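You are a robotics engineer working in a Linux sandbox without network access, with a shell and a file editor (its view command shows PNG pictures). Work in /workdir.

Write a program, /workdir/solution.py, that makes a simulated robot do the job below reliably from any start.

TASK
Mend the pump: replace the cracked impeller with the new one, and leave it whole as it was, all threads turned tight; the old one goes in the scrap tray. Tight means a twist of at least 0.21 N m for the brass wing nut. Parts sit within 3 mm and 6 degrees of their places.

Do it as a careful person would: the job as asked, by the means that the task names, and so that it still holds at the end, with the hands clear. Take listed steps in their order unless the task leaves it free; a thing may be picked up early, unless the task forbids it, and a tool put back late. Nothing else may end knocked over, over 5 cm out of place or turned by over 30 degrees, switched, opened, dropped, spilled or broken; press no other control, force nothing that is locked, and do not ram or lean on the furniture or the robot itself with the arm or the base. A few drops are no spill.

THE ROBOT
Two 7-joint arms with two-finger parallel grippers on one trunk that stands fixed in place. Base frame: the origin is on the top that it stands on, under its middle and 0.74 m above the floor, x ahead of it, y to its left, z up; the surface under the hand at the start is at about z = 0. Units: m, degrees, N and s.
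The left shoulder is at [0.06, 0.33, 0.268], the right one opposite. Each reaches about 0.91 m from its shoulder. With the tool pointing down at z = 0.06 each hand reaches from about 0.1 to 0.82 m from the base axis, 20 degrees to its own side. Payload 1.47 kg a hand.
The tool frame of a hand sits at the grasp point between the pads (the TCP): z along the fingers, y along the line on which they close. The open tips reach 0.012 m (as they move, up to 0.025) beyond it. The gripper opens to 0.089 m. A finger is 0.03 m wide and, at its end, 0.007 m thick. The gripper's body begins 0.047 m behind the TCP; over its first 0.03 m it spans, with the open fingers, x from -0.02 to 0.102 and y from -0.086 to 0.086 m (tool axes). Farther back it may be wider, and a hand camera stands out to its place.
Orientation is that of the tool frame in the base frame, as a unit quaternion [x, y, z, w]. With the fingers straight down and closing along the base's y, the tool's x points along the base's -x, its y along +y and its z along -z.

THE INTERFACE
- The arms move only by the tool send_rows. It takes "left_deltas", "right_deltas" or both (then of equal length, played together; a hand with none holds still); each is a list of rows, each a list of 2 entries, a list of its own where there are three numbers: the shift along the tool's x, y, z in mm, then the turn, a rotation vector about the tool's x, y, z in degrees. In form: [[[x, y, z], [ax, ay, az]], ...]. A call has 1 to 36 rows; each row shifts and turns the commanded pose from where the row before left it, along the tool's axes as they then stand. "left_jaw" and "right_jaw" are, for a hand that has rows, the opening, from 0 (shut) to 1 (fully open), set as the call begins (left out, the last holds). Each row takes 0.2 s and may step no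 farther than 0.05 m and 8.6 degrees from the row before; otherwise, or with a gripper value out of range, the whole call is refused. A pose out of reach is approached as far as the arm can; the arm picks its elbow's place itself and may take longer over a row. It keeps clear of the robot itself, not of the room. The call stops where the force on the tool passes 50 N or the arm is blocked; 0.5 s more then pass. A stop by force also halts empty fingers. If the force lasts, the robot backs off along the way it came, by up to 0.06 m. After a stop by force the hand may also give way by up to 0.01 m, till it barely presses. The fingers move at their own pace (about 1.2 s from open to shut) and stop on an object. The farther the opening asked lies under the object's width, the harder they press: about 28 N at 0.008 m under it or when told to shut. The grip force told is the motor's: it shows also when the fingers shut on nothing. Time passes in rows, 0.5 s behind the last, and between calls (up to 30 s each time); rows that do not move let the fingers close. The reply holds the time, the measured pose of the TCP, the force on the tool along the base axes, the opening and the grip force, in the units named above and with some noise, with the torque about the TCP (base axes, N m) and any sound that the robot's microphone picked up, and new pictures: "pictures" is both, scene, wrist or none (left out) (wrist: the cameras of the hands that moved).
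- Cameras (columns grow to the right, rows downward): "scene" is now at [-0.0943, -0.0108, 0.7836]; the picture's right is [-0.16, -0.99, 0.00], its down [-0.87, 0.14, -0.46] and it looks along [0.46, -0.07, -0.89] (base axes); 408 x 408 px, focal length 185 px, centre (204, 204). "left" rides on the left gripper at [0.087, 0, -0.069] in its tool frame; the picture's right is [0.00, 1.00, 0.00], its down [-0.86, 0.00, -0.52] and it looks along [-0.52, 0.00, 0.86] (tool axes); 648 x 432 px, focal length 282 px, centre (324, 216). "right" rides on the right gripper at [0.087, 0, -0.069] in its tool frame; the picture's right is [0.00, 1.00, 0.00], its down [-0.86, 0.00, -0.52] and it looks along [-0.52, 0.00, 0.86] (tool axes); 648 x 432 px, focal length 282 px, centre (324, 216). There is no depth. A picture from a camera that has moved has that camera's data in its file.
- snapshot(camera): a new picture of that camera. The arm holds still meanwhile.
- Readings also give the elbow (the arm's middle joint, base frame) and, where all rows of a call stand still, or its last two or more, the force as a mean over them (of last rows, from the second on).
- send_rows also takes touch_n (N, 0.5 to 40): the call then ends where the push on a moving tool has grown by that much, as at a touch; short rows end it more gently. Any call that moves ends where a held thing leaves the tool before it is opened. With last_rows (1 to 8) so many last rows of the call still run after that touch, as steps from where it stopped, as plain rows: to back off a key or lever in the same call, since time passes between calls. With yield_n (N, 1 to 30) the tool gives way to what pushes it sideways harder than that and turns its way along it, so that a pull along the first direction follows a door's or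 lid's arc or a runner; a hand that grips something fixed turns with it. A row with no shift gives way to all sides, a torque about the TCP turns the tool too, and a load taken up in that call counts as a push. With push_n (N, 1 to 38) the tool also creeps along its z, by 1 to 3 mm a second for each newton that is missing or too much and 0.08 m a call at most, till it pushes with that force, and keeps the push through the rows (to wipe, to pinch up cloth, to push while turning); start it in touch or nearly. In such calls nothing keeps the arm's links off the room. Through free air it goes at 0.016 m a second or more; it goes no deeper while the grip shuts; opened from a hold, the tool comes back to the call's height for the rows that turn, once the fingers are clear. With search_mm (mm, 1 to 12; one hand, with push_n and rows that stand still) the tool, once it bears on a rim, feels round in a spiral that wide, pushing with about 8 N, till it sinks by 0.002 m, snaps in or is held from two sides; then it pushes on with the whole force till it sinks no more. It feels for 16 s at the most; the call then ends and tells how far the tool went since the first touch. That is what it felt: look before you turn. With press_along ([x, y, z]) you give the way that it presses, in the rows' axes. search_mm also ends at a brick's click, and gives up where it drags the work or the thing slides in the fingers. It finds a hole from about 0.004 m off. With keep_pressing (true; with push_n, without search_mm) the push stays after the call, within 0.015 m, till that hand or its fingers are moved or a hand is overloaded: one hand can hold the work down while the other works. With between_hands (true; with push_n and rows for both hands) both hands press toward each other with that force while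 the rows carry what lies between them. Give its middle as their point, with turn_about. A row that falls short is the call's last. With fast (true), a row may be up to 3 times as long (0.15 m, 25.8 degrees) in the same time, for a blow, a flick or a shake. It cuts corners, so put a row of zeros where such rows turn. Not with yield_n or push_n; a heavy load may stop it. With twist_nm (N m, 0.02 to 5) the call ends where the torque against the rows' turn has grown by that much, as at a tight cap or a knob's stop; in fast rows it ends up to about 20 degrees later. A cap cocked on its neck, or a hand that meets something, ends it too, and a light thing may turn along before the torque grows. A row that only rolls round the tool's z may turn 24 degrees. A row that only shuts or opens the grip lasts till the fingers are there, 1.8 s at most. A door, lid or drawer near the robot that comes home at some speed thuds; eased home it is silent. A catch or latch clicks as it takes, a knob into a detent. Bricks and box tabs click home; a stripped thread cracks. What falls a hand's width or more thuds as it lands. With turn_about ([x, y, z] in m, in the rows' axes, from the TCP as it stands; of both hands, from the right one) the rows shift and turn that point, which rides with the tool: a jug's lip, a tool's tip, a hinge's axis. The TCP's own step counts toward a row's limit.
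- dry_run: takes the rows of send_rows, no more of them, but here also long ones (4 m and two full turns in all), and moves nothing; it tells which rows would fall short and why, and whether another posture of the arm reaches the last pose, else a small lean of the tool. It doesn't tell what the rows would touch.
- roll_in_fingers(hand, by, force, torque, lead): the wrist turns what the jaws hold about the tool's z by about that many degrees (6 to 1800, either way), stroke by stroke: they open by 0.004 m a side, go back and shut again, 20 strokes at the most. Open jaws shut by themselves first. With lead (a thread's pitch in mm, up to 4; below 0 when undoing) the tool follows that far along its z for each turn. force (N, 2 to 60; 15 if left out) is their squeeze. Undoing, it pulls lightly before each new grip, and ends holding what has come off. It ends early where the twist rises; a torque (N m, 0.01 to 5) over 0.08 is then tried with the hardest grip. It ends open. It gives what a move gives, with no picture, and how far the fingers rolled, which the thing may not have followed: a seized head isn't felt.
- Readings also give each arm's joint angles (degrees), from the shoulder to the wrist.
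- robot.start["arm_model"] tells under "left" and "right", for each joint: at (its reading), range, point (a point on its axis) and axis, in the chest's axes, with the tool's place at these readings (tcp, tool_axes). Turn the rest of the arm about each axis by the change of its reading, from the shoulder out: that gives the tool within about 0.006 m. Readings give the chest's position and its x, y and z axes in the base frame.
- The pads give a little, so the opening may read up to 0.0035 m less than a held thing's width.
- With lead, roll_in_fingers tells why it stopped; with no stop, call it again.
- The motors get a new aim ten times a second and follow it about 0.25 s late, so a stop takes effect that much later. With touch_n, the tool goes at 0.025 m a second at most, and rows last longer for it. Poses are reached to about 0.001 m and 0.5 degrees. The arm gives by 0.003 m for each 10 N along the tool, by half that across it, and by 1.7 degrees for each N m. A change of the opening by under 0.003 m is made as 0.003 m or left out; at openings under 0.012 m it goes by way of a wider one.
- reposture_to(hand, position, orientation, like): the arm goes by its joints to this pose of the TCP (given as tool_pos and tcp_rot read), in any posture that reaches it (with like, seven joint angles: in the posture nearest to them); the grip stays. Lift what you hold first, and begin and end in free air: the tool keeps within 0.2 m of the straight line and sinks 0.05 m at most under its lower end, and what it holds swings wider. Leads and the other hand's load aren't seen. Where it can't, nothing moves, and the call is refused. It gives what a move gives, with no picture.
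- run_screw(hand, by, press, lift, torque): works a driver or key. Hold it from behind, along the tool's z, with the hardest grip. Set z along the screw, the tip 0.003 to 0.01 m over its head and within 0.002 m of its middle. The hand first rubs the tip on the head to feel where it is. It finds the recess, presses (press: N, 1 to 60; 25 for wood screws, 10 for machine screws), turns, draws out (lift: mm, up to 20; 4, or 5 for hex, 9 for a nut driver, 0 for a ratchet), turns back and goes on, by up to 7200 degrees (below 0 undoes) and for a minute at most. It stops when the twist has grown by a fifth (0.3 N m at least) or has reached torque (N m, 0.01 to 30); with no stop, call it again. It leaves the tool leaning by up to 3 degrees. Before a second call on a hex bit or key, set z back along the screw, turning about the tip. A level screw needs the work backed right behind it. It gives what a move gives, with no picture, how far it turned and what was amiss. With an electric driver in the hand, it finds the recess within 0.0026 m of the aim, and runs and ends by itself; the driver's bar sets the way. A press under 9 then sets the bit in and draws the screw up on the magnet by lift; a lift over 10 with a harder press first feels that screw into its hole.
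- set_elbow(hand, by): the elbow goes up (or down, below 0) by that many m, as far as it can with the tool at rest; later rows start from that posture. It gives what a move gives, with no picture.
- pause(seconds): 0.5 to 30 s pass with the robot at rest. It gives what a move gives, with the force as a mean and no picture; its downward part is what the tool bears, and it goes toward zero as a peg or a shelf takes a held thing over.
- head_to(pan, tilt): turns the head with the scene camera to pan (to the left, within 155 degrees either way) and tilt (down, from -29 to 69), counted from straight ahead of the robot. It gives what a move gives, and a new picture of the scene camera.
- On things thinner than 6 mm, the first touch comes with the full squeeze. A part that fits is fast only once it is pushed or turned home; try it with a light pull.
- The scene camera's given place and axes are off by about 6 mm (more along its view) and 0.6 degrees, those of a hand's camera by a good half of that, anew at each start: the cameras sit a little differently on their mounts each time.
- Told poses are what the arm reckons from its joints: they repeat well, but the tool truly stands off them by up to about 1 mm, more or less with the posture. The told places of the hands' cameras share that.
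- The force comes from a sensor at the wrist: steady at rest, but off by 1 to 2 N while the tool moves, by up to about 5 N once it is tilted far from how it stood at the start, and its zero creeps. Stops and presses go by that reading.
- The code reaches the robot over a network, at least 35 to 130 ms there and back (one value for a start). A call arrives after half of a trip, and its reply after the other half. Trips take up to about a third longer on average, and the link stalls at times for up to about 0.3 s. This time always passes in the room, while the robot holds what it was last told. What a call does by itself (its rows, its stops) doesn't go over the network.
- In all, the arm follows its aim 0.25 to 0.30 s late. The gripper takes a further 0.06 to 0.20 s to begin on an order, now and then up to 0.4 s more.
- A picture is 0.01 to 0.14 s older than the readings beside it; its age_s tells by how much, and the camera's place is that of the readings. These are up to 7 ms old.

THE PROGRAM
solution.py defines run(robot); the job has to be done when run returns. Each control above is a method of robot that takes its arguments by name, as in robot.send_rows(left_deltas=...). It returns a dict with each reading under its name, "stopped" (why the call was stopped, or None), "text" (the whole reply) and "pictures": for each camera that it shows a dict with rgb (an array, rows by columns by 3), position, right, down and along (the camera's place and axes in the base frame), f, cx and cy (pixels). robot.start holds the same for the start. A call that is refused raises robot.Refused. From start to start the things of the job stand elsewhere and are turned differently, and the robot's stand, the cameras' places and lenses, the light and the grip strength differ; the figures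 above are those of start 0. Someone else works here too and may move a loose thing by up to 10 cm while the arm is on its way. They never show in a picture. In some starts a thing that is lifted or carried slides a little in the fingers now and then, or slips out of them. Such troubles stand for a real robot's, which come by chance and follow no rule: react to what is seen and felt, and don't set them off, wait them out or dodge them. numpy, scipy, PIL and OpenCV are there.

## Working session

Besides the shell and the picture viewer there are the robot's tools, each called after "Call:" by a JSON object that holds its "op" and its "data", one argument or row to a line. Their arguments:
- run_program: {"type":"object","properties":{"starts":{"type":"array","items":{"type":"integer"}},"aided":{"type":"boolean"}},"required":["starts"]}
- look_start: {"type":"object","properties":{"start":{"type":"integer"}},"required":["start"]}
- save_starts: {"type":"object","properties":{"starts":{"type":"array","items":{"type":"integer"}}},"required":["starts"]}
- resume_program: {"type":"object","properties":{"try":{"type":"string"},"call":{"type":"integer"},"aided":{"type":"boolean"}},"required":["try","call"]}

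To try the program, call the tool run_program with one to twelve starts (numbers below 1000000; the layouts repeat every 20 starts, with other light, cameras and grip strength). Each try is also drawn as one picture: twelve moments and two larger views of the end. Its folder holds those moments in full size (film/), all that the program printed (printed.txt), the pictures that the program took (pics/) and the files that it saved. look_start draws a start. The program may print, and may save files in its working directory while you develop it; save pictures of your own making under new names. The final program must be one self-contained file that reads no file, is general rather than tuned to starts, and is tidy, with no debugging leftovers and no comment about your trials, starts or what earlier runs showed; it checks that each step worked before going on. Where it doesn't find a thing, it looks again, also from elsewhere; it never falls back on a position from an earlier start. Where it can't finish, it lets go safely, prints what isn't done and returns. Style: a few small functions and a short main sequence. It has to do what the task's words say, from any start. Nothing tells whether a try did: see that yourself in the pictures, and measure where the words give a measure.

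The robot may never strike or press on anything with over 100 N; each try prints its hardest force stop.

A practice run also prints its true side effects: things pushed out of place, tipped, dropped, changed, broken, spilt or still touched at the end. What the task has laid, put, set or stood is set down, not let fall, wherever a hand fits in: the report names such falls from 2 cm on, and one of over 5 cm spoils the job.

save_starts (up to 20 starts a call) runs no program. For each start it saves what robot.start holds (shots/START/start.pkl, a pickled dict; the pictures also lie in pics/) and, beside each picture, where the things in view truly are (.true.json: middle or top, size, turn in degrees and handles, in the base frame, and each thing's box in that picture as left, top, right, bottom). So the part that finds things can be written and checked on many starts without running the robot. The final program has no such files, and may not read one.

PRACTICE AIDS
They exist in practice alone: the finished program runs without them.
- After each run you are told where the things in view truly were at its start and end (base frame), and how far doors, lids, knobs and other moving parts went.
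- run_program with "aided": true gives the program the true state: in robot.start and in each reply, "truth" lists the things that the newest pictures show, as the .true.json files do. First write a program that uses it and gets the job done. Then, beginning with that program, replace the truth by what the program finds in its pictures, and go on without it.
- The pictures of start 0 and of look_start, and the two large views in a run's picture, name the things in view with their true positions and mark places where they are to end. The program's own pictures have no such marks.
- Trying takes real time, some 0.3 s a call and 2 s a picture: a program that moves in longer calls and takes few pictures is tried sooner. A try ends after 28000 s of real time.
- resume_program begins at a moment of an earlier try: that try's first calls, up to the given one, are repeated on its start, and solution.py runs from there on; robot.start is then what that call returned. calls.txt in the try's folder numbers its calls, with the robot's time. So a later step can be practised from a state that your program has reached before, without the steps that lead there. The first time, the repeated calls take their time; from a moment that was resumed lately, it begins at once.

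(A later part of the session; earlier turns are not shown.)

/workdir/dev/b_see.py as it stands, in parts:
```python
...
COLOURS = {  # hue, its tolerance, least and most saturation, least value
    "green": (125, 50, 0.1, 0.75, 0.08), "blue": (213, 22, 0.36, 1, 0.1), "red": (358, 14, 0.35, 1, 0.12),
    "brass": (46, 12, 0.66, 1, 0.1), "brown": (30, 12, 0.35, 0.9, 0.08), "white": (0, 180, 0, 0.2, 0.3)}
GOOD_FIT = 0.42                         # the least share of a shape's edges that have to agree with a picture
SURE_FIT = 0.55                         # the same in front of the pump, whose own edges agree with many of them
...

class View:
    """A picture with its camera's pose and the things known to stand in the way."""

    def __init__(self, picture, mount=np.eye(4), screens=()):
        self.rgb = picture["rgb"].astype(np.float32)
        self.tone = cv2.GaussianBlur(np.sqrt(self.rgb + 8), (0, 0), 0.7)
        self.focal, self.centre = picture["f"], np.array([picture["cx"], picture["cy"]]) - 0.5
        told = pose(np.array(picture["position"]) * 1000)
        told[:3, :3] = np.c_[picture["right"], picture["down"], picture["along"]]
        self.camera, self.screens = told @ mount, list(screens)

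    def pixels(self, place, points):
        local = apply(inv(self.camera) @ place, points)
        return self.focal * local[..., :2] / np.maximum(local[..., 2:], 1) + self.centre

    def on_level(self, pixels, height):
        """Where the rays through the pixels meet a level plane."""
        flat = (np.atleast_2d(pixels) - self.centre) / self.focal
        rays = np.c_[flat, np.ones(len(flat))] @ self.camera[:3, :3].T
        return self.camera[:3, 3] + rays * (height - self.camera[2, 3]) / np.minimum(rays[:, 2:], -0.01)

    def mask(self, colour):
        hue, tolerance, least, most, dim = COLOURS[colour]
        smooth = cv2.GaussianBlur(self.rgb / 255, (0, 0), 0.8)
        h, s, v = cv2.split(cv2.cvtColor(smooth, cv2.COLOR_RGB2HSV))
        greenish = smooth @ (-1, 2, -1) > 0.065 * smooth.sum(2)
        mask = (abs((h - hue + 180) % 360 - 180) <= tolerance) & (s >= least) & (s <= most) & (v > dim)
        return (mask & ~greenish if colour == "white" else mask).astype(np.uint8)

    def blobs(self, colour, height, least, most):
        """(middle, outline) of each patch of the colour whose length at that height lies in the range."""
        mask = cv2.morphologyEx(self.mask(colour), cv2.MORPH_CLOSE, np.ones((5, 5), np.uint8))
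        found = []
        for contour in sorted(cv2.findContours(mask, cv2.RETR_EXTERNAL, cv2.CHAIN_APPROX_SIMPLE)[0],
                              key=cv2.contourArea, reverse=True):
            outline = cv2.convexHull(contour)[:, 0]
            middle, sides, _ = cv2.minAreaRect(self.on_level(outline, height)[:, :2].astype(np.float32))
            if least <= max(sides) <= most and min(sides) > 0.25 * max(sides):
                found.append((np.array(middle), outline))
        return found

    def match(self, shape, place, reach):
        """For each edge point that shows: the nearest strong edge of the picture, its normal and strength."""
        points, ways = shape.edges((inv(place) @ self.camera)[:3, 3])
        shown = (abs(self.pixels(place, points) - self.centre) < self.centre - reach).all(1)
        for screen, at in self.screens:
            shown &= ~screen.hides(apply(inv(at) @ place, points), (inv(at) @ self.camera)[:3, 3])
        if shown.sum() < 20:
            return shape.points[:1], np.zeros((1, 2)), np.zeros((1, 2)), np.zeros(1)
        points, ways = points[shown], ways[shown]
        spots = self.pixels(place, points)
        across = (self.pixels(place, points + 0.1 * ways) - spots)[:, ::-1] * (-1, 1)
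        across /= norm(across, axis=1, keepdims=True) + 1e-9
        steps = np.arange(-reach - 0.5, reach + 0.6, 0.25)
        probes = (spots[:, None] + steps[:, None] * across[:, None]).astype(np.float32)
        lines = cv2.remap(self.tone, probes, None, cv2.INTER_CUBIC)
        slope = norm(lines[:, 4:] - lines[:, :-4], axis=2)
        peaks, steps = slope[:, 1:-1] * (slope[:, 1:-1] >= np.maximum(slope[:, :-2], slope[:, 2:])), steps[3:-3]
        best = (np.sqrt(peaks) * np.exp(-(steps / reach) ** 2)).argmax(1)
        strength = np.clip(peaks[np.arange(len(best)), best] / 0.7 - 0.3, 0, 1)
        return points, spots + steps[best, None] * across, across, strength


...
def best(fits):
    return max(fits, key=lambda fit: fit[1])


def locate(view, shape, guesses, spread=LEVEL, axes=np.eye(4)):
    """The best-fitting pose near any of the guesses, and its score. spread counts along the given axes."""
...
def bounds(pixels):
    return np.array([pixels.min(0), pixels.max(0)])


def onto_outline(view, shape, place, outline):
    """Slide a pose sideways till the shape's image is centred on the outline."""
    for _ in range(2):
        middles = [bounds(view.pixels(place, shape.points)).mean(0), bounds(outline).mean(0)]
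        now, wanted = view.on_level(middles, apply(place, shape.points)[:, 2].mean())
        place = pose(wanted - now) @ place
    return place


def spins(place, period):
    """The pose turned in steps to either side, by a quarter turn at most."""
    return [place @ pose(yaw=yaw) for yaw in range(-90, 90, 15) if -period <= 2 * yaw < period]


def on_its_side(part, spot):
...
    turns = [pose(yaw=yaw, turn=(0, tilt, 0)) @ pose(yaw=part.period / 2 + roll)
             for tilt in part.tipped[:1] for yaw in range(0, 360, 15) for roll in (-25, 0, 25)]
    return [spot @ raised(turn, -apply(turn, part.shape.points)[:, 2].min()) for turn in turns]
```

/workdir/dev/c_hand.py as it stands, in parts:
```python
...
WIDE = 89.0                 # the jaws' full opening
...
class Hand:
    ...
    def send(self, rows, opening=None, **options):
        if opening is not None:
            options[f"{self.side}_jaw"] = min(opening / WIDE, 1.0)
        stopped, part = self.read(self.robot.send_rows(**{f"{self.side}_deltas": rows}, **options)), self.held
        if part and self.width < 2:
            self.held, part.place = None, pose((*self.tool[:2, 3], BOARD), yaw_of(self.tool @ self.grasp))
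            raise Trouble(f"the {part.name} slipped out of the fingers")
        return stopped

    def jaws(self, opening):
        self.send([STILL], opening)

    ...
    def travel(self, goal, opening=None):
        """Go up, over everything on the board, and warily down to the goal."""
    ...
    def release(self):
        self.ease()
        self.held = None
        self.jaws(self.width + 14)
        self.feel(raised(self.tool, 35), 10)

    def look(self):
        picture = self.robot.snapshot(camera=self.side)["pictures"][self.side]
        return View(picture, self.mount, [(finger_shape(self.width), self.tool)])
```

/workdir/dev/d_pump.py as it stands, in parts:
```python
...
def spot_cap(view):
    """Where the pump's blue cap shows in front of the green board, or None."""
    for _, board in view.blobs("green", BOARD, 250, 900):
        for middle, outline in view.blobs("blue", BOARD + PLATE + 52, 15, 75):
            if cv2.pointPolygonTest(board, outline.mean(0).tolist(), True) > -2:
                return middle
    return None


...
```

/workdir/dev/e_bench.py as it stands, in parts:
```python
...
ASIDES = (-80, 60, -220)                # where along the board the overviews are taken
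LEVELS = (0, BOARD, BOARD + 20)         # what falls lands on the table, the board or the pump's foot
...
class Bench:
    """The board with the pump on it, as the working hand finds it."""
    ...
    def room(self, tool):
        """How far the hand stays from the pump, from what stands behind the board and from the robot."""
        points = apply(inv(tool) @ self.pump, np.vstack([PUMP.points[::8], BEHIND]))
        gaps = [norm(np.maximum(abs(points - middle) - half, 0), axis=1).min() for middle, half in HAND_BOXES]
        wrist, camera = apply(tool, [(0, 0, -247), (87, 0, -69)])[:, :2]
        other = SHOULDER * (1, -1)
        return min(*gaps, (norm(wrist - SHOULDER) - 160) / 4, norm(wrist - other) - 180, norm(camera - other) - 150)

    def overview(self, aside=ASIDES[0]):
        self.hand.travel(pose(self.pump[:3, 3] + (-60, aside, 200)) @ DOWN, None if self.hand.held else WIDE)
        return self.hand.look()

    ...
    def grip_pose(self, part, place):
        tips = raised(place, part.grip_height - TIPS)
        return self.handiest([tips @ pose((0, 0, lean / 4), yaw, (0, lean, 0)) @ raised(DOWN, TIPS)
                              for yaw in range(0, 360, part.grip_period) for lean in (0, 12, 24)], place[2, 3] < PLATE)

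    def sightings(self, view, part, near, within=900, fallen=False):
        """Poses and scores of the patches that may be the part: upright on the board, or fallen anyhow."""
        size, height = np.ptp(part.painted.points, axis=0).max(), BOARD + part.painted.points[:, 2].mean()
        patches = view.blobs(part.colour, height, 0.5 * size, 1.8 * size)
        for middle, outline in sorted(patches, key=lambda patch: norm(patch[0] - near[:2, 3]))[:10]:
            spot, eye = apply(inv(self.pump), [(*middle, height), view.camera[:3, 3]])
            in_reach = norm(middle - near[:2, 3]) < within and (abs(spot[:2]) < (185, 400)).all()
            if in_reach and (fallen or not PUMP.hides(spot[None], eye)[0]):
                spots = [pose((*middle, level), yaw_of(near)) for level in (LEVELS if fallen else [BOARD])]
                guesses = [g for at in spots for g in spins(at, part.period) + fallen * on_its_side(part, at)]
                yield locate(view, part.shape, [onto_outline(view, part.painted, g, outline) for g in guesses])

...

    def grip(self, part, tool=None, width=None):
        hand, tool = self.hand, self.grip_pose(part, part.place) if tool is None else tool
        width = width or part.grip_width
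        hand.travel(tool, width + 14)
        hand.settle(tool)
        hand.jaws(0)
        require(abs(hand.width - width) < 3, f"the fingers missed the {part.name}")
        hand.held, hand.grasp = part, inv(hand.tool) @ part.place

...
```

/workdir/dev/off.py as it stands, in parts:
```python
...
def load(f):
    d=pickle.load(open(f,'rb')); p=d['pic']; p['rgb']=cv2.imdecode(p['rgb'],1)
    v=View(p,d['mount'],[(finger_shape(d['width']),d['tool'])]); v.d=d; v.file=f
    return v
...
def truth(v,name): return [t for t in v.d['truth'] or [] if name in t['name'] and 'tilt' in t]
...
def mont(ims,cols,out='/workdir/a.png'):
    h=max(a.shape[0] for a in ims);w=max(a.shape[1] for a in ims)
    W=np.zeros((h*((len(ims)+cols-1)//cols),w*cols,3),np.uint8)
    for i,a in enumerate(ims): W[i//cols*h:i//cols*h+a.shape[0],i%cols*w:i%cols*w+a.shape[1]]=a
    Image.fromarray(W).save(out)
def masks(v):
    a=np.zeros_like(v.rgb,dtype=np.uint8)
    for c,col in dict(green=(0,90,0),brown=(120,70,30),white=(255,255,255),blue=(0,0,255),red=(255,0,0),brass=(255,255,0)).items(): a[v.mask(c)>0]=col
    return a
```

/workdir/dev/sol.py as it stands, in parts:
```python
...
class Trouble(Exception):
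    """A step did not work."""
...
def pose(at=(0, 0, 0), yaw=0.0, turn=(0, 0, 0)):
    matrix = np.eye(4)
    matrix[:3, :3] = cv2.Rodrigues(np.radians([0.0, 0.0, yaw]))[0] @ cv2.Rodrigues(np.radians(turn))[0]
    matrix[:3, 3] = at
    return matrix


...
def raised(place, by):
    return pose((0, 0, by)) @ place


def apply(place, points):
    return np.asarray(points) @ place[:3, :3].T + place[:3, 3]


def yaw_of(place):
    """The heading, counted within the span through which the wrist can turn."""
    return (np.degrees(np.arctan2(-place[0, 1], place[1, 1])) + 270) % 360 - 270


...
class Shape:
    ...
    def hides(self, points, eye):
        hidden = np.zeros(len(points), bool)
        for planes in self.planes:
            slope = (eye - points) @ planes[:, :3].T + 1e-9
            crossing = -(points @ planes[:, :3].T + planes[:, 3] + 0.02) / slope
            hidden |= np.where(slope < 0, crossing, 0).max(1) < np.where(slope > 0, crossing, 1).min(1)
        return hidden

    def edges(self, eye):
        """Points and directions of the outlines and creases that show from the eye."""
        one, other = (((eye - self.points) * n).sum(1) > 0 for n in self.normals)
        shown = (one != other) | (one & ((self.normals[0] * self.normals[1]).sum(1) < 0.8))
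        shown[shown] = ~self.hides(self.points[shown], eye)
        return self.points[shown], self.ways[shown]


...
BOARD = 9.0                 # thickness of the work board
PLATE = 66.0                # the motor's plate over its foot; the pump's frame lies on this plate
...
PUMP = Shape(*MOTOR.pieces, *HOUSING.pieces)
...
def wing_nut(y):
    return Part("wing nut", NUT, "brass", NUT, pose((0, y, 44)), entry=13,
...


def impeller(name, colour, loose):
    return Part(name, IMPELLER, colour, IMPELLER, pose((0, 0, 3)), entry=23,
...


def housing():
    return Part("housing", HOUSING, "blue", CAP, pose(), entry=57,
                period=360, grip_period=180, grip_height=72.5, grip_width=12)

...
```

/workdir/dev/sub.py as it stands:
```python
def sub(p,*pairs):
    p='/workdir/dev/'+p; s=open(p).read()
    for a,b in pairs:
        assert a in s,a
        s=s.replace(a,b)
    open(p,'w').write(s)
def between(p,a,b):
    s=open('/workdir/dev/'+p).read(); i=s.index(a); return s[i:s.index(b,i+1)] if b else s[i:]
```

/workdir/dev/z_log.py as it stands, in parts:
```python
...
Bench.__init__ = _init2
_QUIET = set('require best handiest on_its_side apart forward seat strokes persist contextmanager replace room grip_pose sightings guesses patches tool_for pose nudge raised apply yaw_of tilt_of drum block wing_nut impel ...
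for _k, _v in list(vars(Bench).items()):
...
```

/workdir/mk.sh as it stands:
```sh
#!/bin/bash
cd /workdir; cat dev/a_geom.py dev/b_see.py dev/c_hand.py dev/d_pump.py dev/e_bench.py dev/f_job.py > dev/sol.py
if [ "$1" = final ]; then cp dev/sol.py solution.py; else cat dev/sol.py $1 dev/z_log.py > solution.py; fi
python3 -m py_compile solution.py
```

```bash
cd /workdir && python3 - <<'E'
import sys; sys.path.insert(0,'dev')
from sub import *
sub('b_see.py',("class View:",'''def balanced(rgb):
    """The picture, smoothed and rid of its colour cast by the green of the board."""
    smooth = cv2.GaussianBlur(rgb / 255, (0, 0), 0.8)
    red, green, blue = cv2.split(smooth)
    board = smooth[(green > 0.98 * red) & (green > 1.08 * blue) & (green > 0.15)]
    cast = np.median(board, axis=0) / (0.85, 1, 0.8) if len(board) > 3000 else np.ones(3)
    return smooth * np.clip(cast[1] / cast, 0.8, 1.25).astype(np.float32)


def grain(tone):
    """For each pixel the direction across the edge there, as a vector of twice its angle."""
    dx, dy = cv2.Sobel(tone, -1, 1, 0), cv2.Sobel(tone, -1, 0, 1)
    doubled = np.dstack([(dx * dx - dy * dy).sum(2), 2 * (dx * dy).sum(2)])
    return cv2.GaussianBlur(doubled / (norm(doubled, axis=2, keepdims=True) + 20), (0, 0), 0.8)


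class View:'''),
("""        self.focal, self.centre =""","""        self.colours, self.grain = balanced(self.rgb), grain(self.tone)
        self.focal, self.centre ="""),
("""        smooth = cv2.GaussianBlur(self.rgb / 255, (0, 0), 0.8)
        h, s, v = cv2.split(cv2.cvtColor(smooth, cv2.COLOR_RGB2HSV))
        greenish = smooth @ (-1, 2, -1) > 0.065 * smooth.sum(2)
""","""        h, s, v = cv2.split(cv2.cvtColor(self.colours, cv2.COLOR_RGB2HSV))
        greenish = self.colours @ (-1, 2, -1) > 0.065 * self.colours.sum(2)
"""),
('"green": (125, 50, 0.1,','"green": (120, 55, 0.09,'),('"white": (0, 180, 0, 0.2, 0.3)','"white": (0, 180, 0, 0.23, 0.3)'),
("def spins(",'''def onto_edges(view, shape, place, reach=24):
    """Slide a pose sideways, by up to so many pixels, to where the picture's edges run most like the shape's."""
    _, spots, across = view.outline(shape, place, reach + 1)
    if len(spots) < 20:
        return place
    shifts = np.mgrid[-reach:reach + 1:2, -reach:reach + 1:2].reshape(2, -1).T
    columns, rows = (spots[::2, None] + shifts).round().astype(int).T
    x, y = across[::2].T
    shift = shifts[(view.grain[rows, columns] * np.c_[x * x - y * y, 2 * x * y]).sum((1, 2)).argmax()]
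    return slid(view, shape, place, shift)


def spins('''),
(between('b_see.py','def onto_outline','def spins('),'''def slid(view, shape, place, pixels):
    """The pose slid sideways so that the shape's image moves by so many pixels."""
    middle = apply(place, shape.points.mean(0))
    return pose(view.on_level(view.pixels(pose(), middle) + pixels, middle[2])[0] - middle) @ place


def onto_outline(view, shape, place, outline):
    """Slide a pose sideways till the shape's image is centred on the outline."""
    return slid(view, shape, place, (bounds(outline) - bounds(view.pixels(place, shape.points))).mean(0))


'''),
(between('b_see.py','    def match(','        steps = np.arange'),'''    def outline(self, shape, place, border):
        """The shape's edge points that show, their pixels, and the directions across the edges there."""
        points, ways = shape.edges((inv(place) @ self.camera)[:3, 3])
        shown = (abs(self.pixels(place, points) - self.centre) < self.centre - border).all(1)
        for screen, at in self.screens:
            shown &= ~screen.hides(apply(inv(at) @ place, points), (inv(at) @ self.camera)[:3, 3])
        points, ways = points[shown], ways[shown]
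        spots = self.pixels(place, points)
        across = (self.pixels(place, points + 0.1 * ways) - spots)[:, ::-1] * (-1, 1)
        return points, spots, across / (norm(across, axis=1, keepdims=True) + 1e-9)

    def match(self, shape, place, reach):
        """For each edge point that shows: the nearest strong edge of the picture, its normal and strength."""
        points, spots, across = self.outline(shape, place, reach)
        if len(points) < 20:
            return shape.points[:1], np.zeros((1, 2)), np.zeros((1, 2)), np.zeros(1)
'''))
sub('e_bench.py',(between('e_bench.py','    def sightings','    def grip(self'),'''    def sightings(self, view, part):
        """Poses and scores of the patches near the pump that may be the part."""
        size, height = np.ptp(part.painted.points, axis=0).max(), BOARD + part.painted.points[:, 2].mean()
        yaw = yaw_of(self.pump if part.place is None else part.place)
        for middle, _ in view.blobs(part.colour, height, 0.4 * size, 1.8 * size):
            spot, eye = apply(inv(self.pump), [(*middle, height), view.camera[:3, 3]])
            if (abs(spot[:2] + (25, 0)) < (210, 400)).all() and not PUMP.hides(spot[None] + (0, 0, 20), eye)[0]:
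                yield search(view, part.shape, spins(pose((*middle, BOARD), yaw), part.period))

    def guesses(self, part):
        """Where to look for a loose part: where it was left, then wherever something like it shows."""
        if part.place is not None and part.place[2, 3] < PLATE:
            yield pose(part.place[:3, 3], yaw_of(part.place))
        for aside in ASIDES:
            fits = sorted(self.sightings(self.overview(aside), part), key=lambda fit: -fit[1])
            yield from (place for place, score in fits[:2] if score > 0.3)

    def find(self, part):
        """Find a loose part, upright or fallen, and measure its pose from close by."""
        for guess in self.guesses(part):
            tool = raised(self.grip_pose(part, guess), 35)
            self.hand.travel(tool if self.room(tool) > 3 else raised(tool, 60), 60)
            view = self.hand.look()
            place, score = search(view, part.shape, spins(guess, part.period))
            if score < SURE_FIT:
                pixel = view.pixels(guess, (0, 0, 0))
                spots = [pose(view.on_level(pixel, level)[0], yaw_of(guess)) for level in LEVELS]
                fallen = [at for spot in spots for at in spins(spot, part.period) + on_its_side(part, spot)]
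                place, score = best([(place, score + 0.05), search(view, part.shape, fallen)])
            if score > GOOD_FIT + 0.05:
                part.place, part.loose = place, True
                return
        raise Trouble(f"the {part.name} is not to be seen")

'''))
sub('b_see.py',("def spins(",'''def search(view, shape, guesses):
    return locate(view, shape, [onto_edges(view, shape, guess) for guess in guesses])


def spins('''))
sub('c_hand.py',("""            options[f"{self.side}_jaw"] = min(opening / WIDE, 1.0)""","""            options[f"{self.side}_jaw"], self.held = min(opening / WIDE, 1.0), None"""),("""        self.held = None
        self.jaws(self.width""","""        self.jaws(self.width"""))
sub('z_log.py',("require best","require balanced grain slid onto_edges search best"))
E
./mk.sh; cat > t4.py <<'E'
import sys; sys.path.insert(0,'/workdir/dev')
from off import *
P={'nut':wing_nut(0),'new':impeller('new','white',1),'cracked':impeller('c','brown',1),'housing':housing()}
for r in sorted(sum([glob.glob('/workdir/runs/%s*'%a) for a in sys.argv[1:]],[])):
    res={k:[[],[0]] for k in P}; t0=time.time(); n=0
    for f in sorted(glob.glob(r+'/v*.pkl'))[:45]:
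        d=pickle.load(open(f,'rb'))
        if d['by']!='overview' or n>4: continue
        v=load(f); b=Bench.__new__(Bench); b.pump=d['pump']; n+=1
        for k,p in P.items():
            T=[np.array(t['centre'][:2])*1000 for t in truth(v,k) if t['centre'][2]<0.045]
            S=list(b.sightings(v,p))
            res[k][0]+=[max([s for p,s in S if norm(p[:2,3]-t)<10],default=0) for t in T]
            res[k][1]+=[s for p,s in S if all(norm(p[:2,3]-t)>10 for t in T)]
    print(r[-2:],*['%s %.2f z%d/%d f%.2f |'%(k[:3],min([x for x in a if x],default=0),a.count(0),len(a),max(b)) for k,(a,b) in res.items()],'%.1f'%((time.time()-t0)/n))
E
python3 t4.py 017 018 022
```

```text
28 nut 0.74 z3/7 f0.60 | new 0.80 z0/5 f0.36 | cra 0.77 z0/1 f0.41 | hou 0.71 z0/2 f0.00 | 0.9
29 nut 0.70 z0/7 f0.63 | new 0.73 z0/5 f0.39 | cra 0.70 z0/1 f0.49 | hou 0.72 z0/2 f0.00 | 0.9
30 nut 0.74 z0/7 f0.59 | new 0.76 z0/5 f0.49 | cra 0.79 z0/1 f0.52 | hou 0.74 z1/2 f0.00 | 0.8
31 nut 0.75 z0/7 f0.63 | new 0.72 z0/5 f0.39 | cra 0.77 z0/1 f0.50 | hou 0.76 z0/2 f0.00 | 1.1
32 nut 0.60 z0/5 f0.58 | new 0.61 z0/5 f0.01 | cra 0.00 z0/0 f0.48 | hou 0.00 z0/0 f0.00 | 0.8
33 nut 0.79 z0/7 f0.64 | new 0.77 z0/5 f0.42 | cra 0.78 z0/1 f0.50 | hou 0.80 z0/2 f0.00 | 0.9
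34 nut 0.81 z0/7 f0.61 | new 0.75 z0/5 f0.45 | cra 0.80 z0/1 f0.52 | hou 0.80 z0/2 f0.00 | 1.1
35 nut 0.75 z0/7 f0.66 | new 0.75 z0/5 f0.51 | cra 0.75 z0/1 f0.51 | hou 0.70 z1/2 f0.00 | 0.9
36 nut 0.59 z0/7 f0.64 | new 0.66 z0/5 f0.38 | cra 0.61 z0/1 f0.53 | hou 0.68 z0/2 f0.00 | 1.1
37 nut 0.71 z0/7 f0.62 | new 0.78 z0/5 f0.43 | cra 0.75 z0/1 f0.52 | hou 0.75 z0/2 f0.00 | 1.2
38 nut 0.74 z0/7 f0.61 | new 0.80 z0/5 f0.41 | cra 0.75 z0/1 f0.43 | hou 0.73 z0/2 f0.00 | 1.2
40 nut 0.80 z0/7 f0.61 | new 0.79 z0/5 f0.63 | cra 0.80 z0/1 f0.44 | hou 0.78 z0/2 f0.00 | 1.0
41 nut 0.75 z0/7 f0.62 | new 0.78 z0/5 f0.40 | cra 0.76 z0/1 f0.41 | hou 0.75 z0/2 f0.00 | 0.9
42 nut 0.82 z3/7 f0.63 | new 0.81 z0/5 f0.50 | cra 0.85 z0/1 f0.48 | hou 0.75 z0/2 f0.00 | 1.0
43 nut 0.74 z0/7 f0.63 | new 0.79 z0/5 f0.54 | cra 0.77 z0/1 f0.44 | hou 0.76 z0/2 f0.00 | 1.0
44 nut 0.79 z0/7 f0.66 | new 0.77 z0/5 f0.00 | cra 0.00 z0/0 f0.52 | hou 0.00 z0/0 f0.00 | 0.5
45 nut 0.70 z3/7 f0.61 | new 0.71 z0/5 f0.38 | cra 0.71 z0/1 f0.44 | hou 0.68 z0/2 f0.00 | 0.8
59 nut 0.74 z0/7 f0.61 | new 0.72 z0/5 f0.41 | cra 0.78 z0/1 f0.51 | hou 0.68 z0/2 f0.00 | 0.9
50 nut 0.00 z0/0 f0.63 | new 0.35 z2/5 f0.39 | cra 0.00 z0/0 f0.44 | hou 0.00 z0/0 f0.00 | 0.6
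51 nut 0.00 z0/0 f0.64 | new 0.62 z4/5 f0.23 | cra 0.00 z0/0 f0.47 | hou 0.00 z0/0 f0.00 | 0.5
55 nut 0.00 z0/0 f0.64 | new 0.35 z0/5 f0.41 | cra 0.00 z0/0 f0.49 | hou 0.00 z0/0 f0.00 | 0.6
```

```bash
cd /workdir && python3 - <<'E'
import sys; sys.path.insert(0,'dev')
from sub import *
sub('e_bench.py',("spot[None] + (0, 0, 20)","spot[None]"))
E
./mk.sh; python3 - <<'E'
import sys; sys.path.insert(0,'/workdir/dev')
from off import *
ims=[]
fs=['022_start51/v0019','022_start51/v0028','018_start59/v0019']
for f in fs:
    v=load('/workdir/runs/%s.pkl'%f); ims+=[(v.colours*255).clip(0,255).astype(np.uint8)]
for f in fs:
    v=load('/workdir/runs/%s.pkl'%f); ims+=[masks(v)]
mont([cv2.resize(a,None,fx=.6,fy=.6,interpolation=cv2.INTER_AREA) for a in ims],3)
E
```

```text
(no output)
```

View /workdir/a.png

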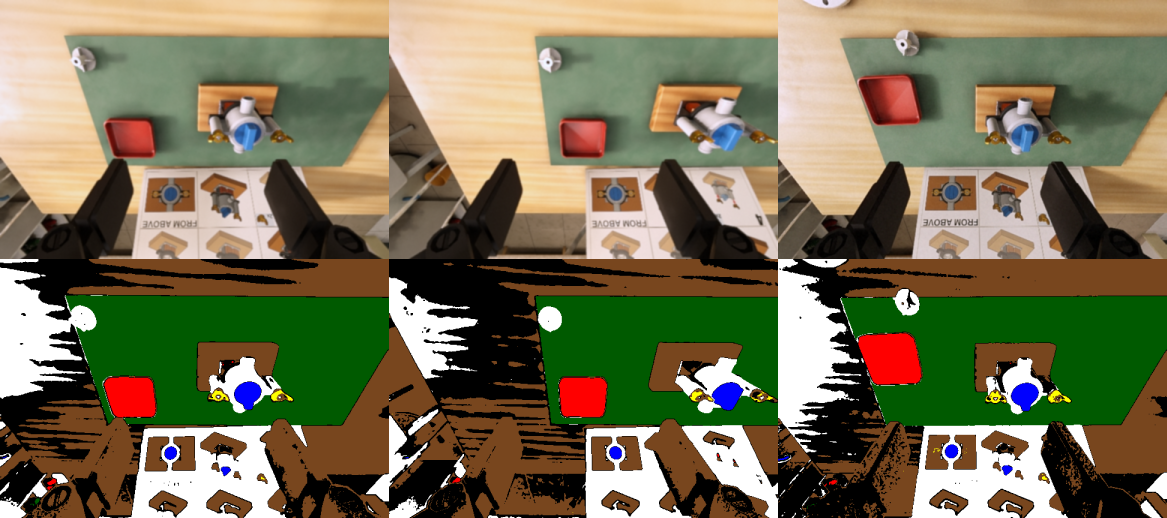

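```bash
cd /workdir && python3 - <<'E'
import sys; sys.path.insert(0,'dev')
from sub import *
sub('b_see.py',("def blobs(self, colour, height, least, most):","def blobs(self, colour, height, least, most, cuts=()):"),
("        found = []\n        for contour in sorted(","        cv2.polylines(mask, cuts, True, 0, 5)\n        found = []\n        for contour in sorted("),
("    def outline(self","""    def boards(self):
        return [outline for _, outline in self.blobs("green", BOARD, 250, 900)]

    def outline(self"""))
sub('d_pump.py',('for _, board in view.blobs("green", BOARD, 250, 900):','for board in view.boards():'))
sub('e_bench.py',("0.4 * size, 1.8 * size)","0.4 * size, 1.8 * size, cuts=view.boards())"))
E
./mk.sh; python3 t4.py 017 018 022 | cut -c1-110; cat > t5.py <<'E'
import sys; sys.path.insert(0,'/workdir/dev')
from off import *
out=[]
for d in sorted(glob.glob('/workdir/shots/*')):
    s=pickle.load(open(d+'/start.pkl','rb')); t=json.load(open(glob.glob(d+'/pics/*scene*.true.json')[0]))
    t=t if isinstance(t,list) else t['things']
    c=[np.array(x['centre'][:2])*1000 for x in t if 'housing' in x['name'] and 'tilt' in x]
    p=spot_cap(View(s['pictures']['scene'])); out.append('%s:%s'%(d.split('/')[-1],'None' if p is None else '%.0f'%norm(p-c[0]) if c else '?'))
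print(*out)
E
python3 t5.py
```

```text
28 nut 0.74 z3/7 f0.57 | new 0.80 z0/5 f0.25 | cra 0.77 z0/1 f0.33 | hou 0.71 z0/2 f0.00 | 1.0
29 nut 0.70 z0/7 f0.54 | new 0.74 z0/5 f0.34 | cra 0.70 z0/1 f0.34 | hou 0.72 z0/2 f0.00 | 1.0
30 nut 0.74 z0/7 f0.00 | new 0.76 z0/5 f0.49 | cra 0.79 z0/1 f0.31 | hou 0.74 z1/2 f0.00 | 0.8
31 nut 0.75 z0/7 f0.57 | new 0.71 z0/5 f0.00 | cra 0.77 z0/1 f0.31 | hou 0.76 z0/2 f0.00 | 0.8
32 nut 0.60 z0/5 f0.58 | new 0.61 z0/5 f0.01 | cra 0.00 z0/0 f0.30 | hou 0.00 z0/0 f0.00 | 0.5
33 nut 0.79 z0/7 f0.00 | new 0.76 z0/5 f0.01 | cra 0.78 z0/1 f0.31 | hou 0.80 z0/2 f0.00 | 0.7
34 nut 0.81 z0/7 f0.00 | new 0.75 z0/5 f0.00 | cra 0.80 z0/1 f0.31 | hou 0.80 z0/2 f0.00 | 0.8
35 nut 0.75 z0/7 f0.00 | new 0.75 z0/5 f0.51 | cra 0.75 z0/1 f0.30 | hou 0.70 z1/2 f0.00 | 0.6
36 nut 0.59 z0/7 f0.64 | new 0.65 z0/5 f0.00 | cra 0.61 z0/1 f0.30 | hou 0.68 z0/2 f0.00 | 0.9
37 nut 0.71 z0/7 f0.55 | new 0.78 z0/5 f0.00 | cra 0.75 z0/1 f0.40 | hou 0.75 z0/2 f0.00 | 0.7
38 nut 0.74 z0/7 f0.00 | new 0.80 z0/5 f0.41 | cra 0.75 z0/1 f0.41 | hou 0.73 z0/2 f0.00 | 0.9
40 nut 0.80 z0/7 f0.00 | new 0.80 z0/5 f0.63 | cra 0.80 z0/1 f0.39 | hou 0.78 z0/2 f0.00 | 0.8
41 nut 0.75 z0/7 f0.00 | new 0.78 z0/5 f0.00 | cra 0.76 z0/1 f0.30 | hou 0.75 z0/2 f0.00 | 0.7
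42 nut 0.82 z3/7 f0.00 | new 0.81 z0/5 f0.30 | cra 0.84 z0/1 f0.33 | hou 0.75 z0/2 f0.00 | 0.9
43 nut 0.74 z0/7 f0.63 | new 0.79 z0/5 f0.54 | cra 0.77 z0/1 f0.30 | hou 0.76 z0/2 f0.00 | 0.8
44 nut 0.79 z0/7 f0.00 | new 0.77 z0/5 f0.00 | cra 0.00 z0/0 f0.31 | hou 0.00 z0/0 f0.00 | 0.6
45 nut 0.70 z3/7 f0.55 | new 0.71 z0/5 f0.25 | cra 0.71 z0/1 f0.29 | hou 0.68 z0/2 f0.00 | 0.7
59 nut 0.74 z0/7 f0.00 | new 0.72 z0/5 f0.00 | cra 0.78 z0/1 f0.32 | hou 0.67 z0/2 f0.00 | 0.8
50 nut 0.00 z0/0 f0.60 | new 0.35 z2/5 f0.39 | cra 0.00 z0/0 f0.34 | hou 0.00 z0/0 f0.00 | 0.3
51 nut 0.00 z0/0 f0.55 | new 0.57 z0/5 f0.25 | cra 0.00 z0/0 f0.47 | hou 0.00 z0/0 f0.00 | 0.5
55 nut 0.00 z0/0 f0.60 | new 0.35 z0/5 f0.41 | cra 0.00 z0/0 f0.49 | hou 0.00 z0/0 f0.00 | 0.4
0:4 1:18 10:10 11:None 12:6 13:None 14:None 15:2 16:7 17:4 18:None 19:13 2:10 3:6 4:16 5:None 6:None 7:None 8:10 9:5
```

```bash
cd /workdir && cat mk.sh && wc -l dev/[a-f]_*.py dev/z_log.py && cat dev/a_geom.py dev/b_see.py
```

```text
#!/bin/bash
cd /workdir; cat dev/a_geom.py dev/b_see.py dev/c_hand.py dev/d_pump.py dev/e_bench.py dev/f_job.py > dev/sol.py
if [ "$1" = final ]; then cp dev/sol.py solution.py; else cat dev/sol.py $1 dev/z_log.py > solution.py; fi
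python3 -m py_compile solution.py
  162 dev/a_geom.py
  183 dev/b_see.py
  129 dev/c_hand.py
   59 dev/d_pump.py
  230 dev/e_bench.py
  186 dev/f_job.py
   80 dev/z_log.py
 1029 total
"""Replace the pump's cracked impeller. The right hand looks and works; the left one holds the pump down.

Lengths are in mm and angles in degrees. A pose is a 4 x 4 matrix; a thing's own
frame has its origin in the middle of its foot and z along its axis.
"""
from contextlib import contextmanager
from dataclasses import dataclass

import cv2
import numpy as np
from numpy.linalg import inv, norm
from scipy.optimize import least_squares
from scipy.spatial import ConvexHull
from scipy.spatial.transform import Rotation


class Trouble(Exception):
    """A step did not work."""


def require(condition, complaint):
    if not condition:
        raise Trouble(complaint)


# ---------------------------------------------------------------- poses and shapes

def pose(at=(0, 0, 0), yaw=0.0, turn=(0, 0, 0)):
    matrix = np.eye(4)
    matrix[:3, :3] = cv2.Rodrigues(np.radians([0.0, 0.0, yaw]))[0] @ cv2.Rodrigues(np.radians(turn))[0]
    matrix[:3, 3] = at
    return matrix


DOWN = pose(turn=(0, 180, 0))


def nudge(step):
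    """The pose of a step given as three shifts and a rotation vector."""
    return pose(step[:3], turn=step[3:6])


def raised(place, by):
    return pose((0, 0, by)) @ place


def apply(place, points):
    return np.asarray(points) @ place[:3, :3].T + place[:3, 3]


def yaw_of(place):
    """The heading, counted within the span through which the wrist can turn."""
    return (np.degrees(np.arctan2(-place[0, 1], place[1, 1])) + 270) % 360 - 270


def tilt_of(place):
    return np.degrees(np.arccos(np.clip(place[2, 2], -1, 1)))


def apart(one, other):
    """The level distance between two poses."""
    return norm((one - other)[:2, 3])


def drum(*rings, y=0.0):
    """The corners of a round piece with the given (radius, height) rings."""
    angles = np.radians(np.arange(0, 360, 15))
    return np.array([(r * np.cos(a), y + r * np.sin(a), z) for r, z in rings for a in angles])


def block(xs, ys, zs):
    return np.array([(x, y, z) for x in xs for y in ys for z in zs], float)


class Shape:
    """A rigid thing made of convex pieces, with sample points along its edges."""

    def __init__(self, *pieces):
        self.pieces, self.planes, samples = pieces, [], []
        for piece in pieces:
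            hull = ConvexHull(piece)
            normals = hull.equations[:, :3]
            self.planes.append(np.unique(hull.equations.round(5), axis=0))
            for (face, corner), other in np.ndenumerate(hull.neighbors):
                if face < other and normals[face] @ normals[other] < 0.999:
                    a, b = piece[np.delete(hull.simplices[face], corner)]
                    count = int(np.clip(norm(b - a) / 1.5, 1, 30))
                    samples += [(a + (b - a) * (n + 0.5) / count, (b - a) / norm(b - a),
                                 normals[face], normals[other]) for n in range(count)]
        self.points, self.ways, *self.normals = np.array(samples).transpose(1, 0, 2)

    def hides(self, points, eye):
        hidden = np.zeros(len(points), bool)
        for planes in self.planes:
            slope = (eye - points) @ planes[:, :3].T + 1e-9
            crossing = -(points @ planes[:, :3].T + planes[:, 3] + 0.02) / slope
            hidden |= np.where(slope < 0, crossing, 0).max(1) < np.where(slope > 0, crossing, 1).min(1)
        return hidden

    def edges(self, eye):
        """Points and directions of the outlines and creases that show from the eye."""
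        one, other = (((eye - self.points) * n).sum(1) > 0 for n in self.normals)
        shown = (one != other) | (one & ((self.normals[0] * self.normals[1]).sum(1) < 0.8))
        shown[shown] = ~self.hides(self.points[shown], eye)
        return self.points[shown], self.ways[shown]


# ---------------------------------------------------------------- the pump and its parts

BOARD = 9.0                 # thickness of the work board
PLATE = 66.0                # the motor's plate over its foot; the pump's frame lies on this plate
STUDS = (-47.0, 47.0)       # along the pump's y
PITCH = 1.0
TIGHT = 0.38                # N m, safely over the 0.21 that is asked for
TRAY_FLOOR = 4.0

WING = ((7, 2.5), (12, 5.5), (16, 13), (15.4, 20.6), (11, 20.6), (7, 12))
NUT = Shape(drum((8.5, 0), (8.5, 11.8)), drum((3.4, -0.05), (3.4, 11.85)),
            *[np.array([(side * r, y, z) for r, z in WING for y in (-1.8, 1.8)]) for side in (-1, 1)])
IMPELLER = Shape(drum((20, 0), (20, 3.2)), drum((7.5, 1), (7.5, 28)), drum((3.2, -0.05), (3.2, 28.05)),
                 block((-19.4, 19.4), (-1.2, 1.2), (1, 14.5)), block((-1.2, 1.2), (-19.4, 19.4), (1, 14.5)))
CAP = Shape(drum((21, 43.9), (21, 45)), block((-18.6, 18.6), (-5.9, 5.9), (44, 61.3)))
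HOUSING = Shape(*CAP.pieces, drum((29, 0), (29, 41), (26, 44)), block((-3, 3), (-40, 40), (0, 43.9)),
                drum((10, -50), (10, 50))[:, [2, 0, 1]] + (0, 0, 20),
                *[drum((9, 0), (9, 44), y=y) for y in STUDS],
                *[drum((3.8, -0.05), (3.8, 44.05), y=y) for y in STUDS])
FOOT = Shape(block((-50, 50), (-75, 75), (-PLATE, 20 - PLATE)))
MOTOR = Shape(*FOOT.pieces, drum((34, -7.8), (34, 0)), block((-10.5, 10.5), (-56, 56), (-7.7, -0.1)),
              *[drum((3, -1), (3, 56), y=y) for y in STUDS])
PUMP = Shape(*MOTOR.pieces, *HOUSING.pieces)


@dataclass(eq=False)
class Part:
    name: str
    shape: Shape
    colour: str
    painted: Shape              # as much of the shape as has that colour
    seat: np.ndarray            # its pose in the pump's frame
    entry: float                # this far over the seat it meets the end of its stud or shaft
    period: int                 # it is as good as it was after this turn
    grip_period: int            # it can be gripped the same way after this turn
    grip_height: float          # of the TCP over its foot
    grip_width: float
    tipped: tuple = ()          # on its side: its tilt, and how far from its foot and how wide it is gripped
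    loose: bool = False         # whether it is known to be off the pump
    place: np.ndarray = None    # where it was last


def wing_nut(y):
    return Part("wing nut", NUT, "brass", NUT, pose((0, y, 44)), entry=13,
                period=180, grip_period=180, grip_height=28.5, grip_width=17, tipped=(90, 16, 31))


def impeller(name, colour, loose):
    return Part(name, IMPELLER, colour, IMPELLER, pose((0, 0, 3)), entry=23,
                period=90, grip_period=15, grip_height=41.5, grip_width=15, tipped=(117, 1.6, 40), loose=loose)


def housing():
    return Part("housing", HOUSING, "blue", CAP, pose(), entry=57,
                period=360, grip_period=180, grip_height=72.5, grip_width=12)

# ---------------------------------------------------------------- seeing

COLOURS = {  # hue, its tolerance, least and most saturation, least value
    "green": (120, 55, 0.09, 0.75, 0.08), "blue": (213, 22, 0.36, 1, 0.1), "red": (358, 14, 0.35, 1, 0.12),
    "brass": (46, 12, 0.66, 1, 0.1), "brown": (30, 12, 0.35, 0.9, 0.08), "white": (0, 180, 0, 0.23, 0.3)}
GOOD_FIT = 0.42                         # the least share of a shape's edges that have to agree with a picture
SURE_FIT = 0.55                         # the same in front of the pump, whose own edges agree with many of them
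LEVEL = (5, 5, 0.01, 0.01, 0.01, 10)    # how a thing that rests on a level top can be off: shifts and turns


def finger_shape(width):
    return Shape(*[block((-17, 17), (side * (width / 2 - 0.7), side * (width / 2 + thick)), (-55, end))
                   for side in (-1, 1) for thick, end in ((9, 26), (16, 6), (40, -15))])


def balanced(rgb):
    """The picture, smoothed and rid of its colour cast by the green of the board."""
    smooth = cv2.GaussianBlur(rgb / 255, (0, 0), 0.8)
    red, green, blue = cv2.split(smooth)
    board = smooth[(green > 0.98 * red) & (green > 1.08 * blue) & (green > 0.15)]
    cast = np.median(board, axis=0) / (0.85, 1, 0.8) if len(board) > 3000 else np.ones(3)
    return smooth * np.clip(cast[1] / cast, 0.8, 1.25).astype(np.float32)


def grain(tone):
    """For each pixel the direction across the edge there, as a vector of twice its angle."""
    dx, dy = cv2.Sobel(tone, -1, 1, 0), cv2.Sobel(tone, -1, 0, 1)
    doubled = np.dstack([(dx * dx - dy * dy).sum(2), 2 * (dx * dy).sum(2)])
    return cv2.GaussianBlur(doubled / (norm(doubled, axis=2, keepdims=True) + 20), (0, 0), 0.8)


class View:
    """A picture with its camera's pose and the things known to stand in the way."""

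    def __init__(self, picture, mount=np.eye(4), screens=()):
        self.rgb = picture["rgb"].astype(np.float32)
        self.tone = cv2.GaussianBlur(np.sqrt(self.rgb + 8), (0, 0), 0.7)
        self.colours, self.grain = balanced(self.rgb), grain(self.tone)
        self.focal, self.centre = picture["f"], np.array([picture["cx"], picture["cy"]]) - 0.5
        told = pose(np.array(picture["position"]) * 1000)
        told[:3, :3] = np.c_[picture["right"], picture["down"], picture["along"]]
        self.camera, self.screens = told @ mount, list(screens)

    def pixels(self, place, points):
        local = apply(inv(self.camera) @ place, points)
        return self.focal * local[..., :2] / np.maximum(local[..., 2:], 1) + self.centre

    def on_level(self, pixels, height):
        """Where the rays through the pixels meet a level plane."""
        flat = (np.atleast_2d(pixels) - self.centre) / self.focal
        rays = np.c_[flat, np.ones(len(flat))] @ self.camera[:3, :3].T
        return self.camera[:3, 3] + rays * (height - self.camera[2, 3]) / np.minimum(rays[:, 2:], -0.01)

    def mask(self, colour):
        hue, tolerance, least, most, dim = COLOURS[colour]
        h, s, v = cv2.split(cv2.cvtColor(self.colours, cv2.COLOR_RGB2HSV))
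        greenish = self.colours @ (-1, 2, -1) > 0.065 * self.colours.sum(2)
        mask = (abs((h - hue + 180) % 360 - 180) <= tolerance) & (s >= least) & (s <= most) & (v > dim)
        return (mask & ~greenish if colour == "white" else mask).astype(np.uint8)

    def blobs(self, colour, height, least, most, cuts=()):
        """(middle, outline) of each patch of the colour whose length at that height lies in the range."""
        mask = cv2.morphologyEx(self.mask(colour), cv2.MORPH_CLOSE, np.ones((5, 5), np.uint8))
        cv2.polylines(mask, cuts, True, 0, 5)
        found = []
        for contour in sorted(cv2.findContours(mask, cv2.RETR_EXTERNAL, cv2.CHAIN_APPROX_SIMPLE)[0],
                              key=cv2.contourArea, reverse=True):
            outline = cv2.convexHull(contour)[:, 0]
            middle, sides, _ = cv2.minAreaRect(self.on_level(outline, height)[:, :2].astype(np.float32))
            if least <= max(sides) <= most and min(sides) > 0.25 * max(sides):
                found.append((np.array(middle), outline))
        return found

    def boards(self):
        return [outline for _, outline in self.blobs("green", BOARD, 250, 900)]

    def outline(self, shape, place, border):
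        """The shape's edge points that show, their pixels, and the directions across the edges there."""
        points, ways = shape.edges((inv(place) @ self.camera)[:3, 3])
        shown = (abs(self.pixels(place, points) - self.centre) < self.centre - border).all(1)
        for screen, at in self.screens:
            shown &= ~screen.hides(apply(inv(at) @ place, points), (inv(at) @ self.camera)[:3, 3])
        points, ways = points[shown], ways[shown]
        spots = self.pixels(place, points)
        across = (self.pixels(place, points + 0.1 * ways) - spots)[:, ::-1] * (-1, 1)
        return points, spots, across / (norm(across, axis=1, keepdims=True) + 1e-9)

    def match(self, shape, place, reach):
        """For each edge point that shows: the nearest strong edge of the picture, its normal and strength."""
        points, spots, across = self.outline(shape, place, reach)
        if len(points) < 20:
            return shape.points[:1], np.zeros((1, 2)), np.zeros((1, 2)), np.zeros(1)
        steps = np.arange(-reach - 0.5, reach + 0.6, 0.25)
        probes = (spots[:, None] + steps[:, None] * across[:, None]).astype(np.float32)
        lines = cv2.remap(self.tone, probes, None, cv2.INTER_CUBIC)
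        slope = norm(lines[:, 4:] - lines[:, :-4], axis=2)
        peaks, steps = slope[:, 1:-1] * (slope[:, 1:-1] >= np.maximum(slope[:, :-2], slope[:, 2:])), steps[3:-3]
        best = (np.sqrt(peaks) * np.exp(-(steps / reach) ** 2)).argmax(1)
        strength = np.clip(peaks[np.arange(len(best)), best] / 0.7 - 0.3, 0, 1)
        return points, spots + steps[best, None] * across, across, strength


def fit_edges(views, shape, placing, spread, reaches):
    """Find the numbers q that lay the shape, at placing(view, q), onto the pictures' edges.

    Gives q, whose likely size is spread, and the share of the edges that then agree."""
    q, stiffness = np.zeros(len(spread)), np.array(spread, float) ** -2
    for reach in reaches:
        matches = [view.match(shape, placing(view, q), reach) for view in views]

        def misses(trial):
            return np.concatenate([((view.pixels(placing(view, trial), points) - spots) * across).sum(1)
                                   for view, (points, spots, across, _) in zip(views, matches)])

        strength, miss, step = np.concatenate([m[3] for m in matches]), misses(q), 0 * q
        slopes = np.array([(misses(q + 0.01 * unit) - miss) / 0.01 for unit in np.eye(len(q))])
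        for _ in range(6):
            weighted = slopes * strength / (1 + (4 * (miss + step @ slopes) / reach) ** 2)
            step = -np.linalg.solve(weighted @ slopes.T + np.diag(stiffness), weighted @ miss + stiffness * q)
        q = q + step
    return q, np.mean(strength * np.exp(-misses(q) ** 2))


def best(fits):
    return max(fits, key=lambda fit: fit[1])


def locate(view, shape, guesses, spread=LEVEL, axes=np.eye(4)):
    """The best-fitting pose near any of the guesses, and its score. spread counts along the given axes."""
    def refined(guess, reaches):
        frame = axes.copy()
        frame[:3, 3] = apply(guess, shape.points.mean(0))
        local = inv(frame) @ guess
        q, score = fit_edges([view], shape, lambda _, q: frame @ nudge(q) @ local, spread, reaches)
        return frame @ nudge(q) @ local, score

    rough = sorted((refined(guess, (6, 4, 3)) for guess in guesses), key=lambda fit: -fit[1])
    return best(refined(place, (3, 2, 2)) for place, _ in rough[:4])


def bounds(pixels):
    return np.array([pixels.min(0), pixels.max(0)])


def slid(view, shape, place, pixels):
    """The pose slid sideways so that the shape's image moves by so many pixels."""
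    middle = apply(place, shape.points.mean(0))
    return pose(view.on_level(view.pixels(pose(), middle) + pixels, middle[2])[0] - middle) @ place


def onto_outline(view, shape, place, outline):
    """Slide a pose sideways till the shape's image is centred on the outline."""
    return slid(view, shape, place, (bounds(outline) - bounds(view.pixels(place, shape.points))).mean(0))


def onto_edges(view, shape, place, reach=24):
    """Slide a pose sideways, by up to so many pixels, to where the picture's edges run most like the shape's."""
    _, spots, across = view.outline(shape, place, reach + 1)
    if len(spots) < 20:
        return place
    shifts = np.mgrid[-reach:reach + 1:2, -reach:reach + 1:2].reshape(2, -1).T
    columns, rows = (spots[::2, None] + shifts).round().astype(int).T
    x, y = across[::2].T
    shift = shifts[(view.grain[rows, columns] * np.c_[x * x - y * y, 2 * x * y]).sum((1, 2)).argmax()]
    return slid(view, shape, place, shift)


def search(view, shape, guesses):
    return locate(view, shape, [onto_edges(view, shape, guess) for guess in guesses])


def spins(place, period):
    """The pose turned in steps to either side, by a quarter turn at most."""
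    return [place @ pose(yaw=yaw) for yaw in range(-90, 90, 15) if -period <= 2 * yaw < period]


def on_its_side(part, spot):
    """The poses in which a part that has tipped over may lie on a spot."""
    turns = [pose(yaw=yaw, turn=(0, tilt, 0)) @ pose(yaw=part.period / 2 + roll)
             for tilt in part.tipped[:1] for yaw in range(0, 360, 15) for roll in (-25, 0, 25)]
    return [spot @ raised(turn, -apply(turn, part.shape.points)[:, 2].min()) for turn in turns]
```

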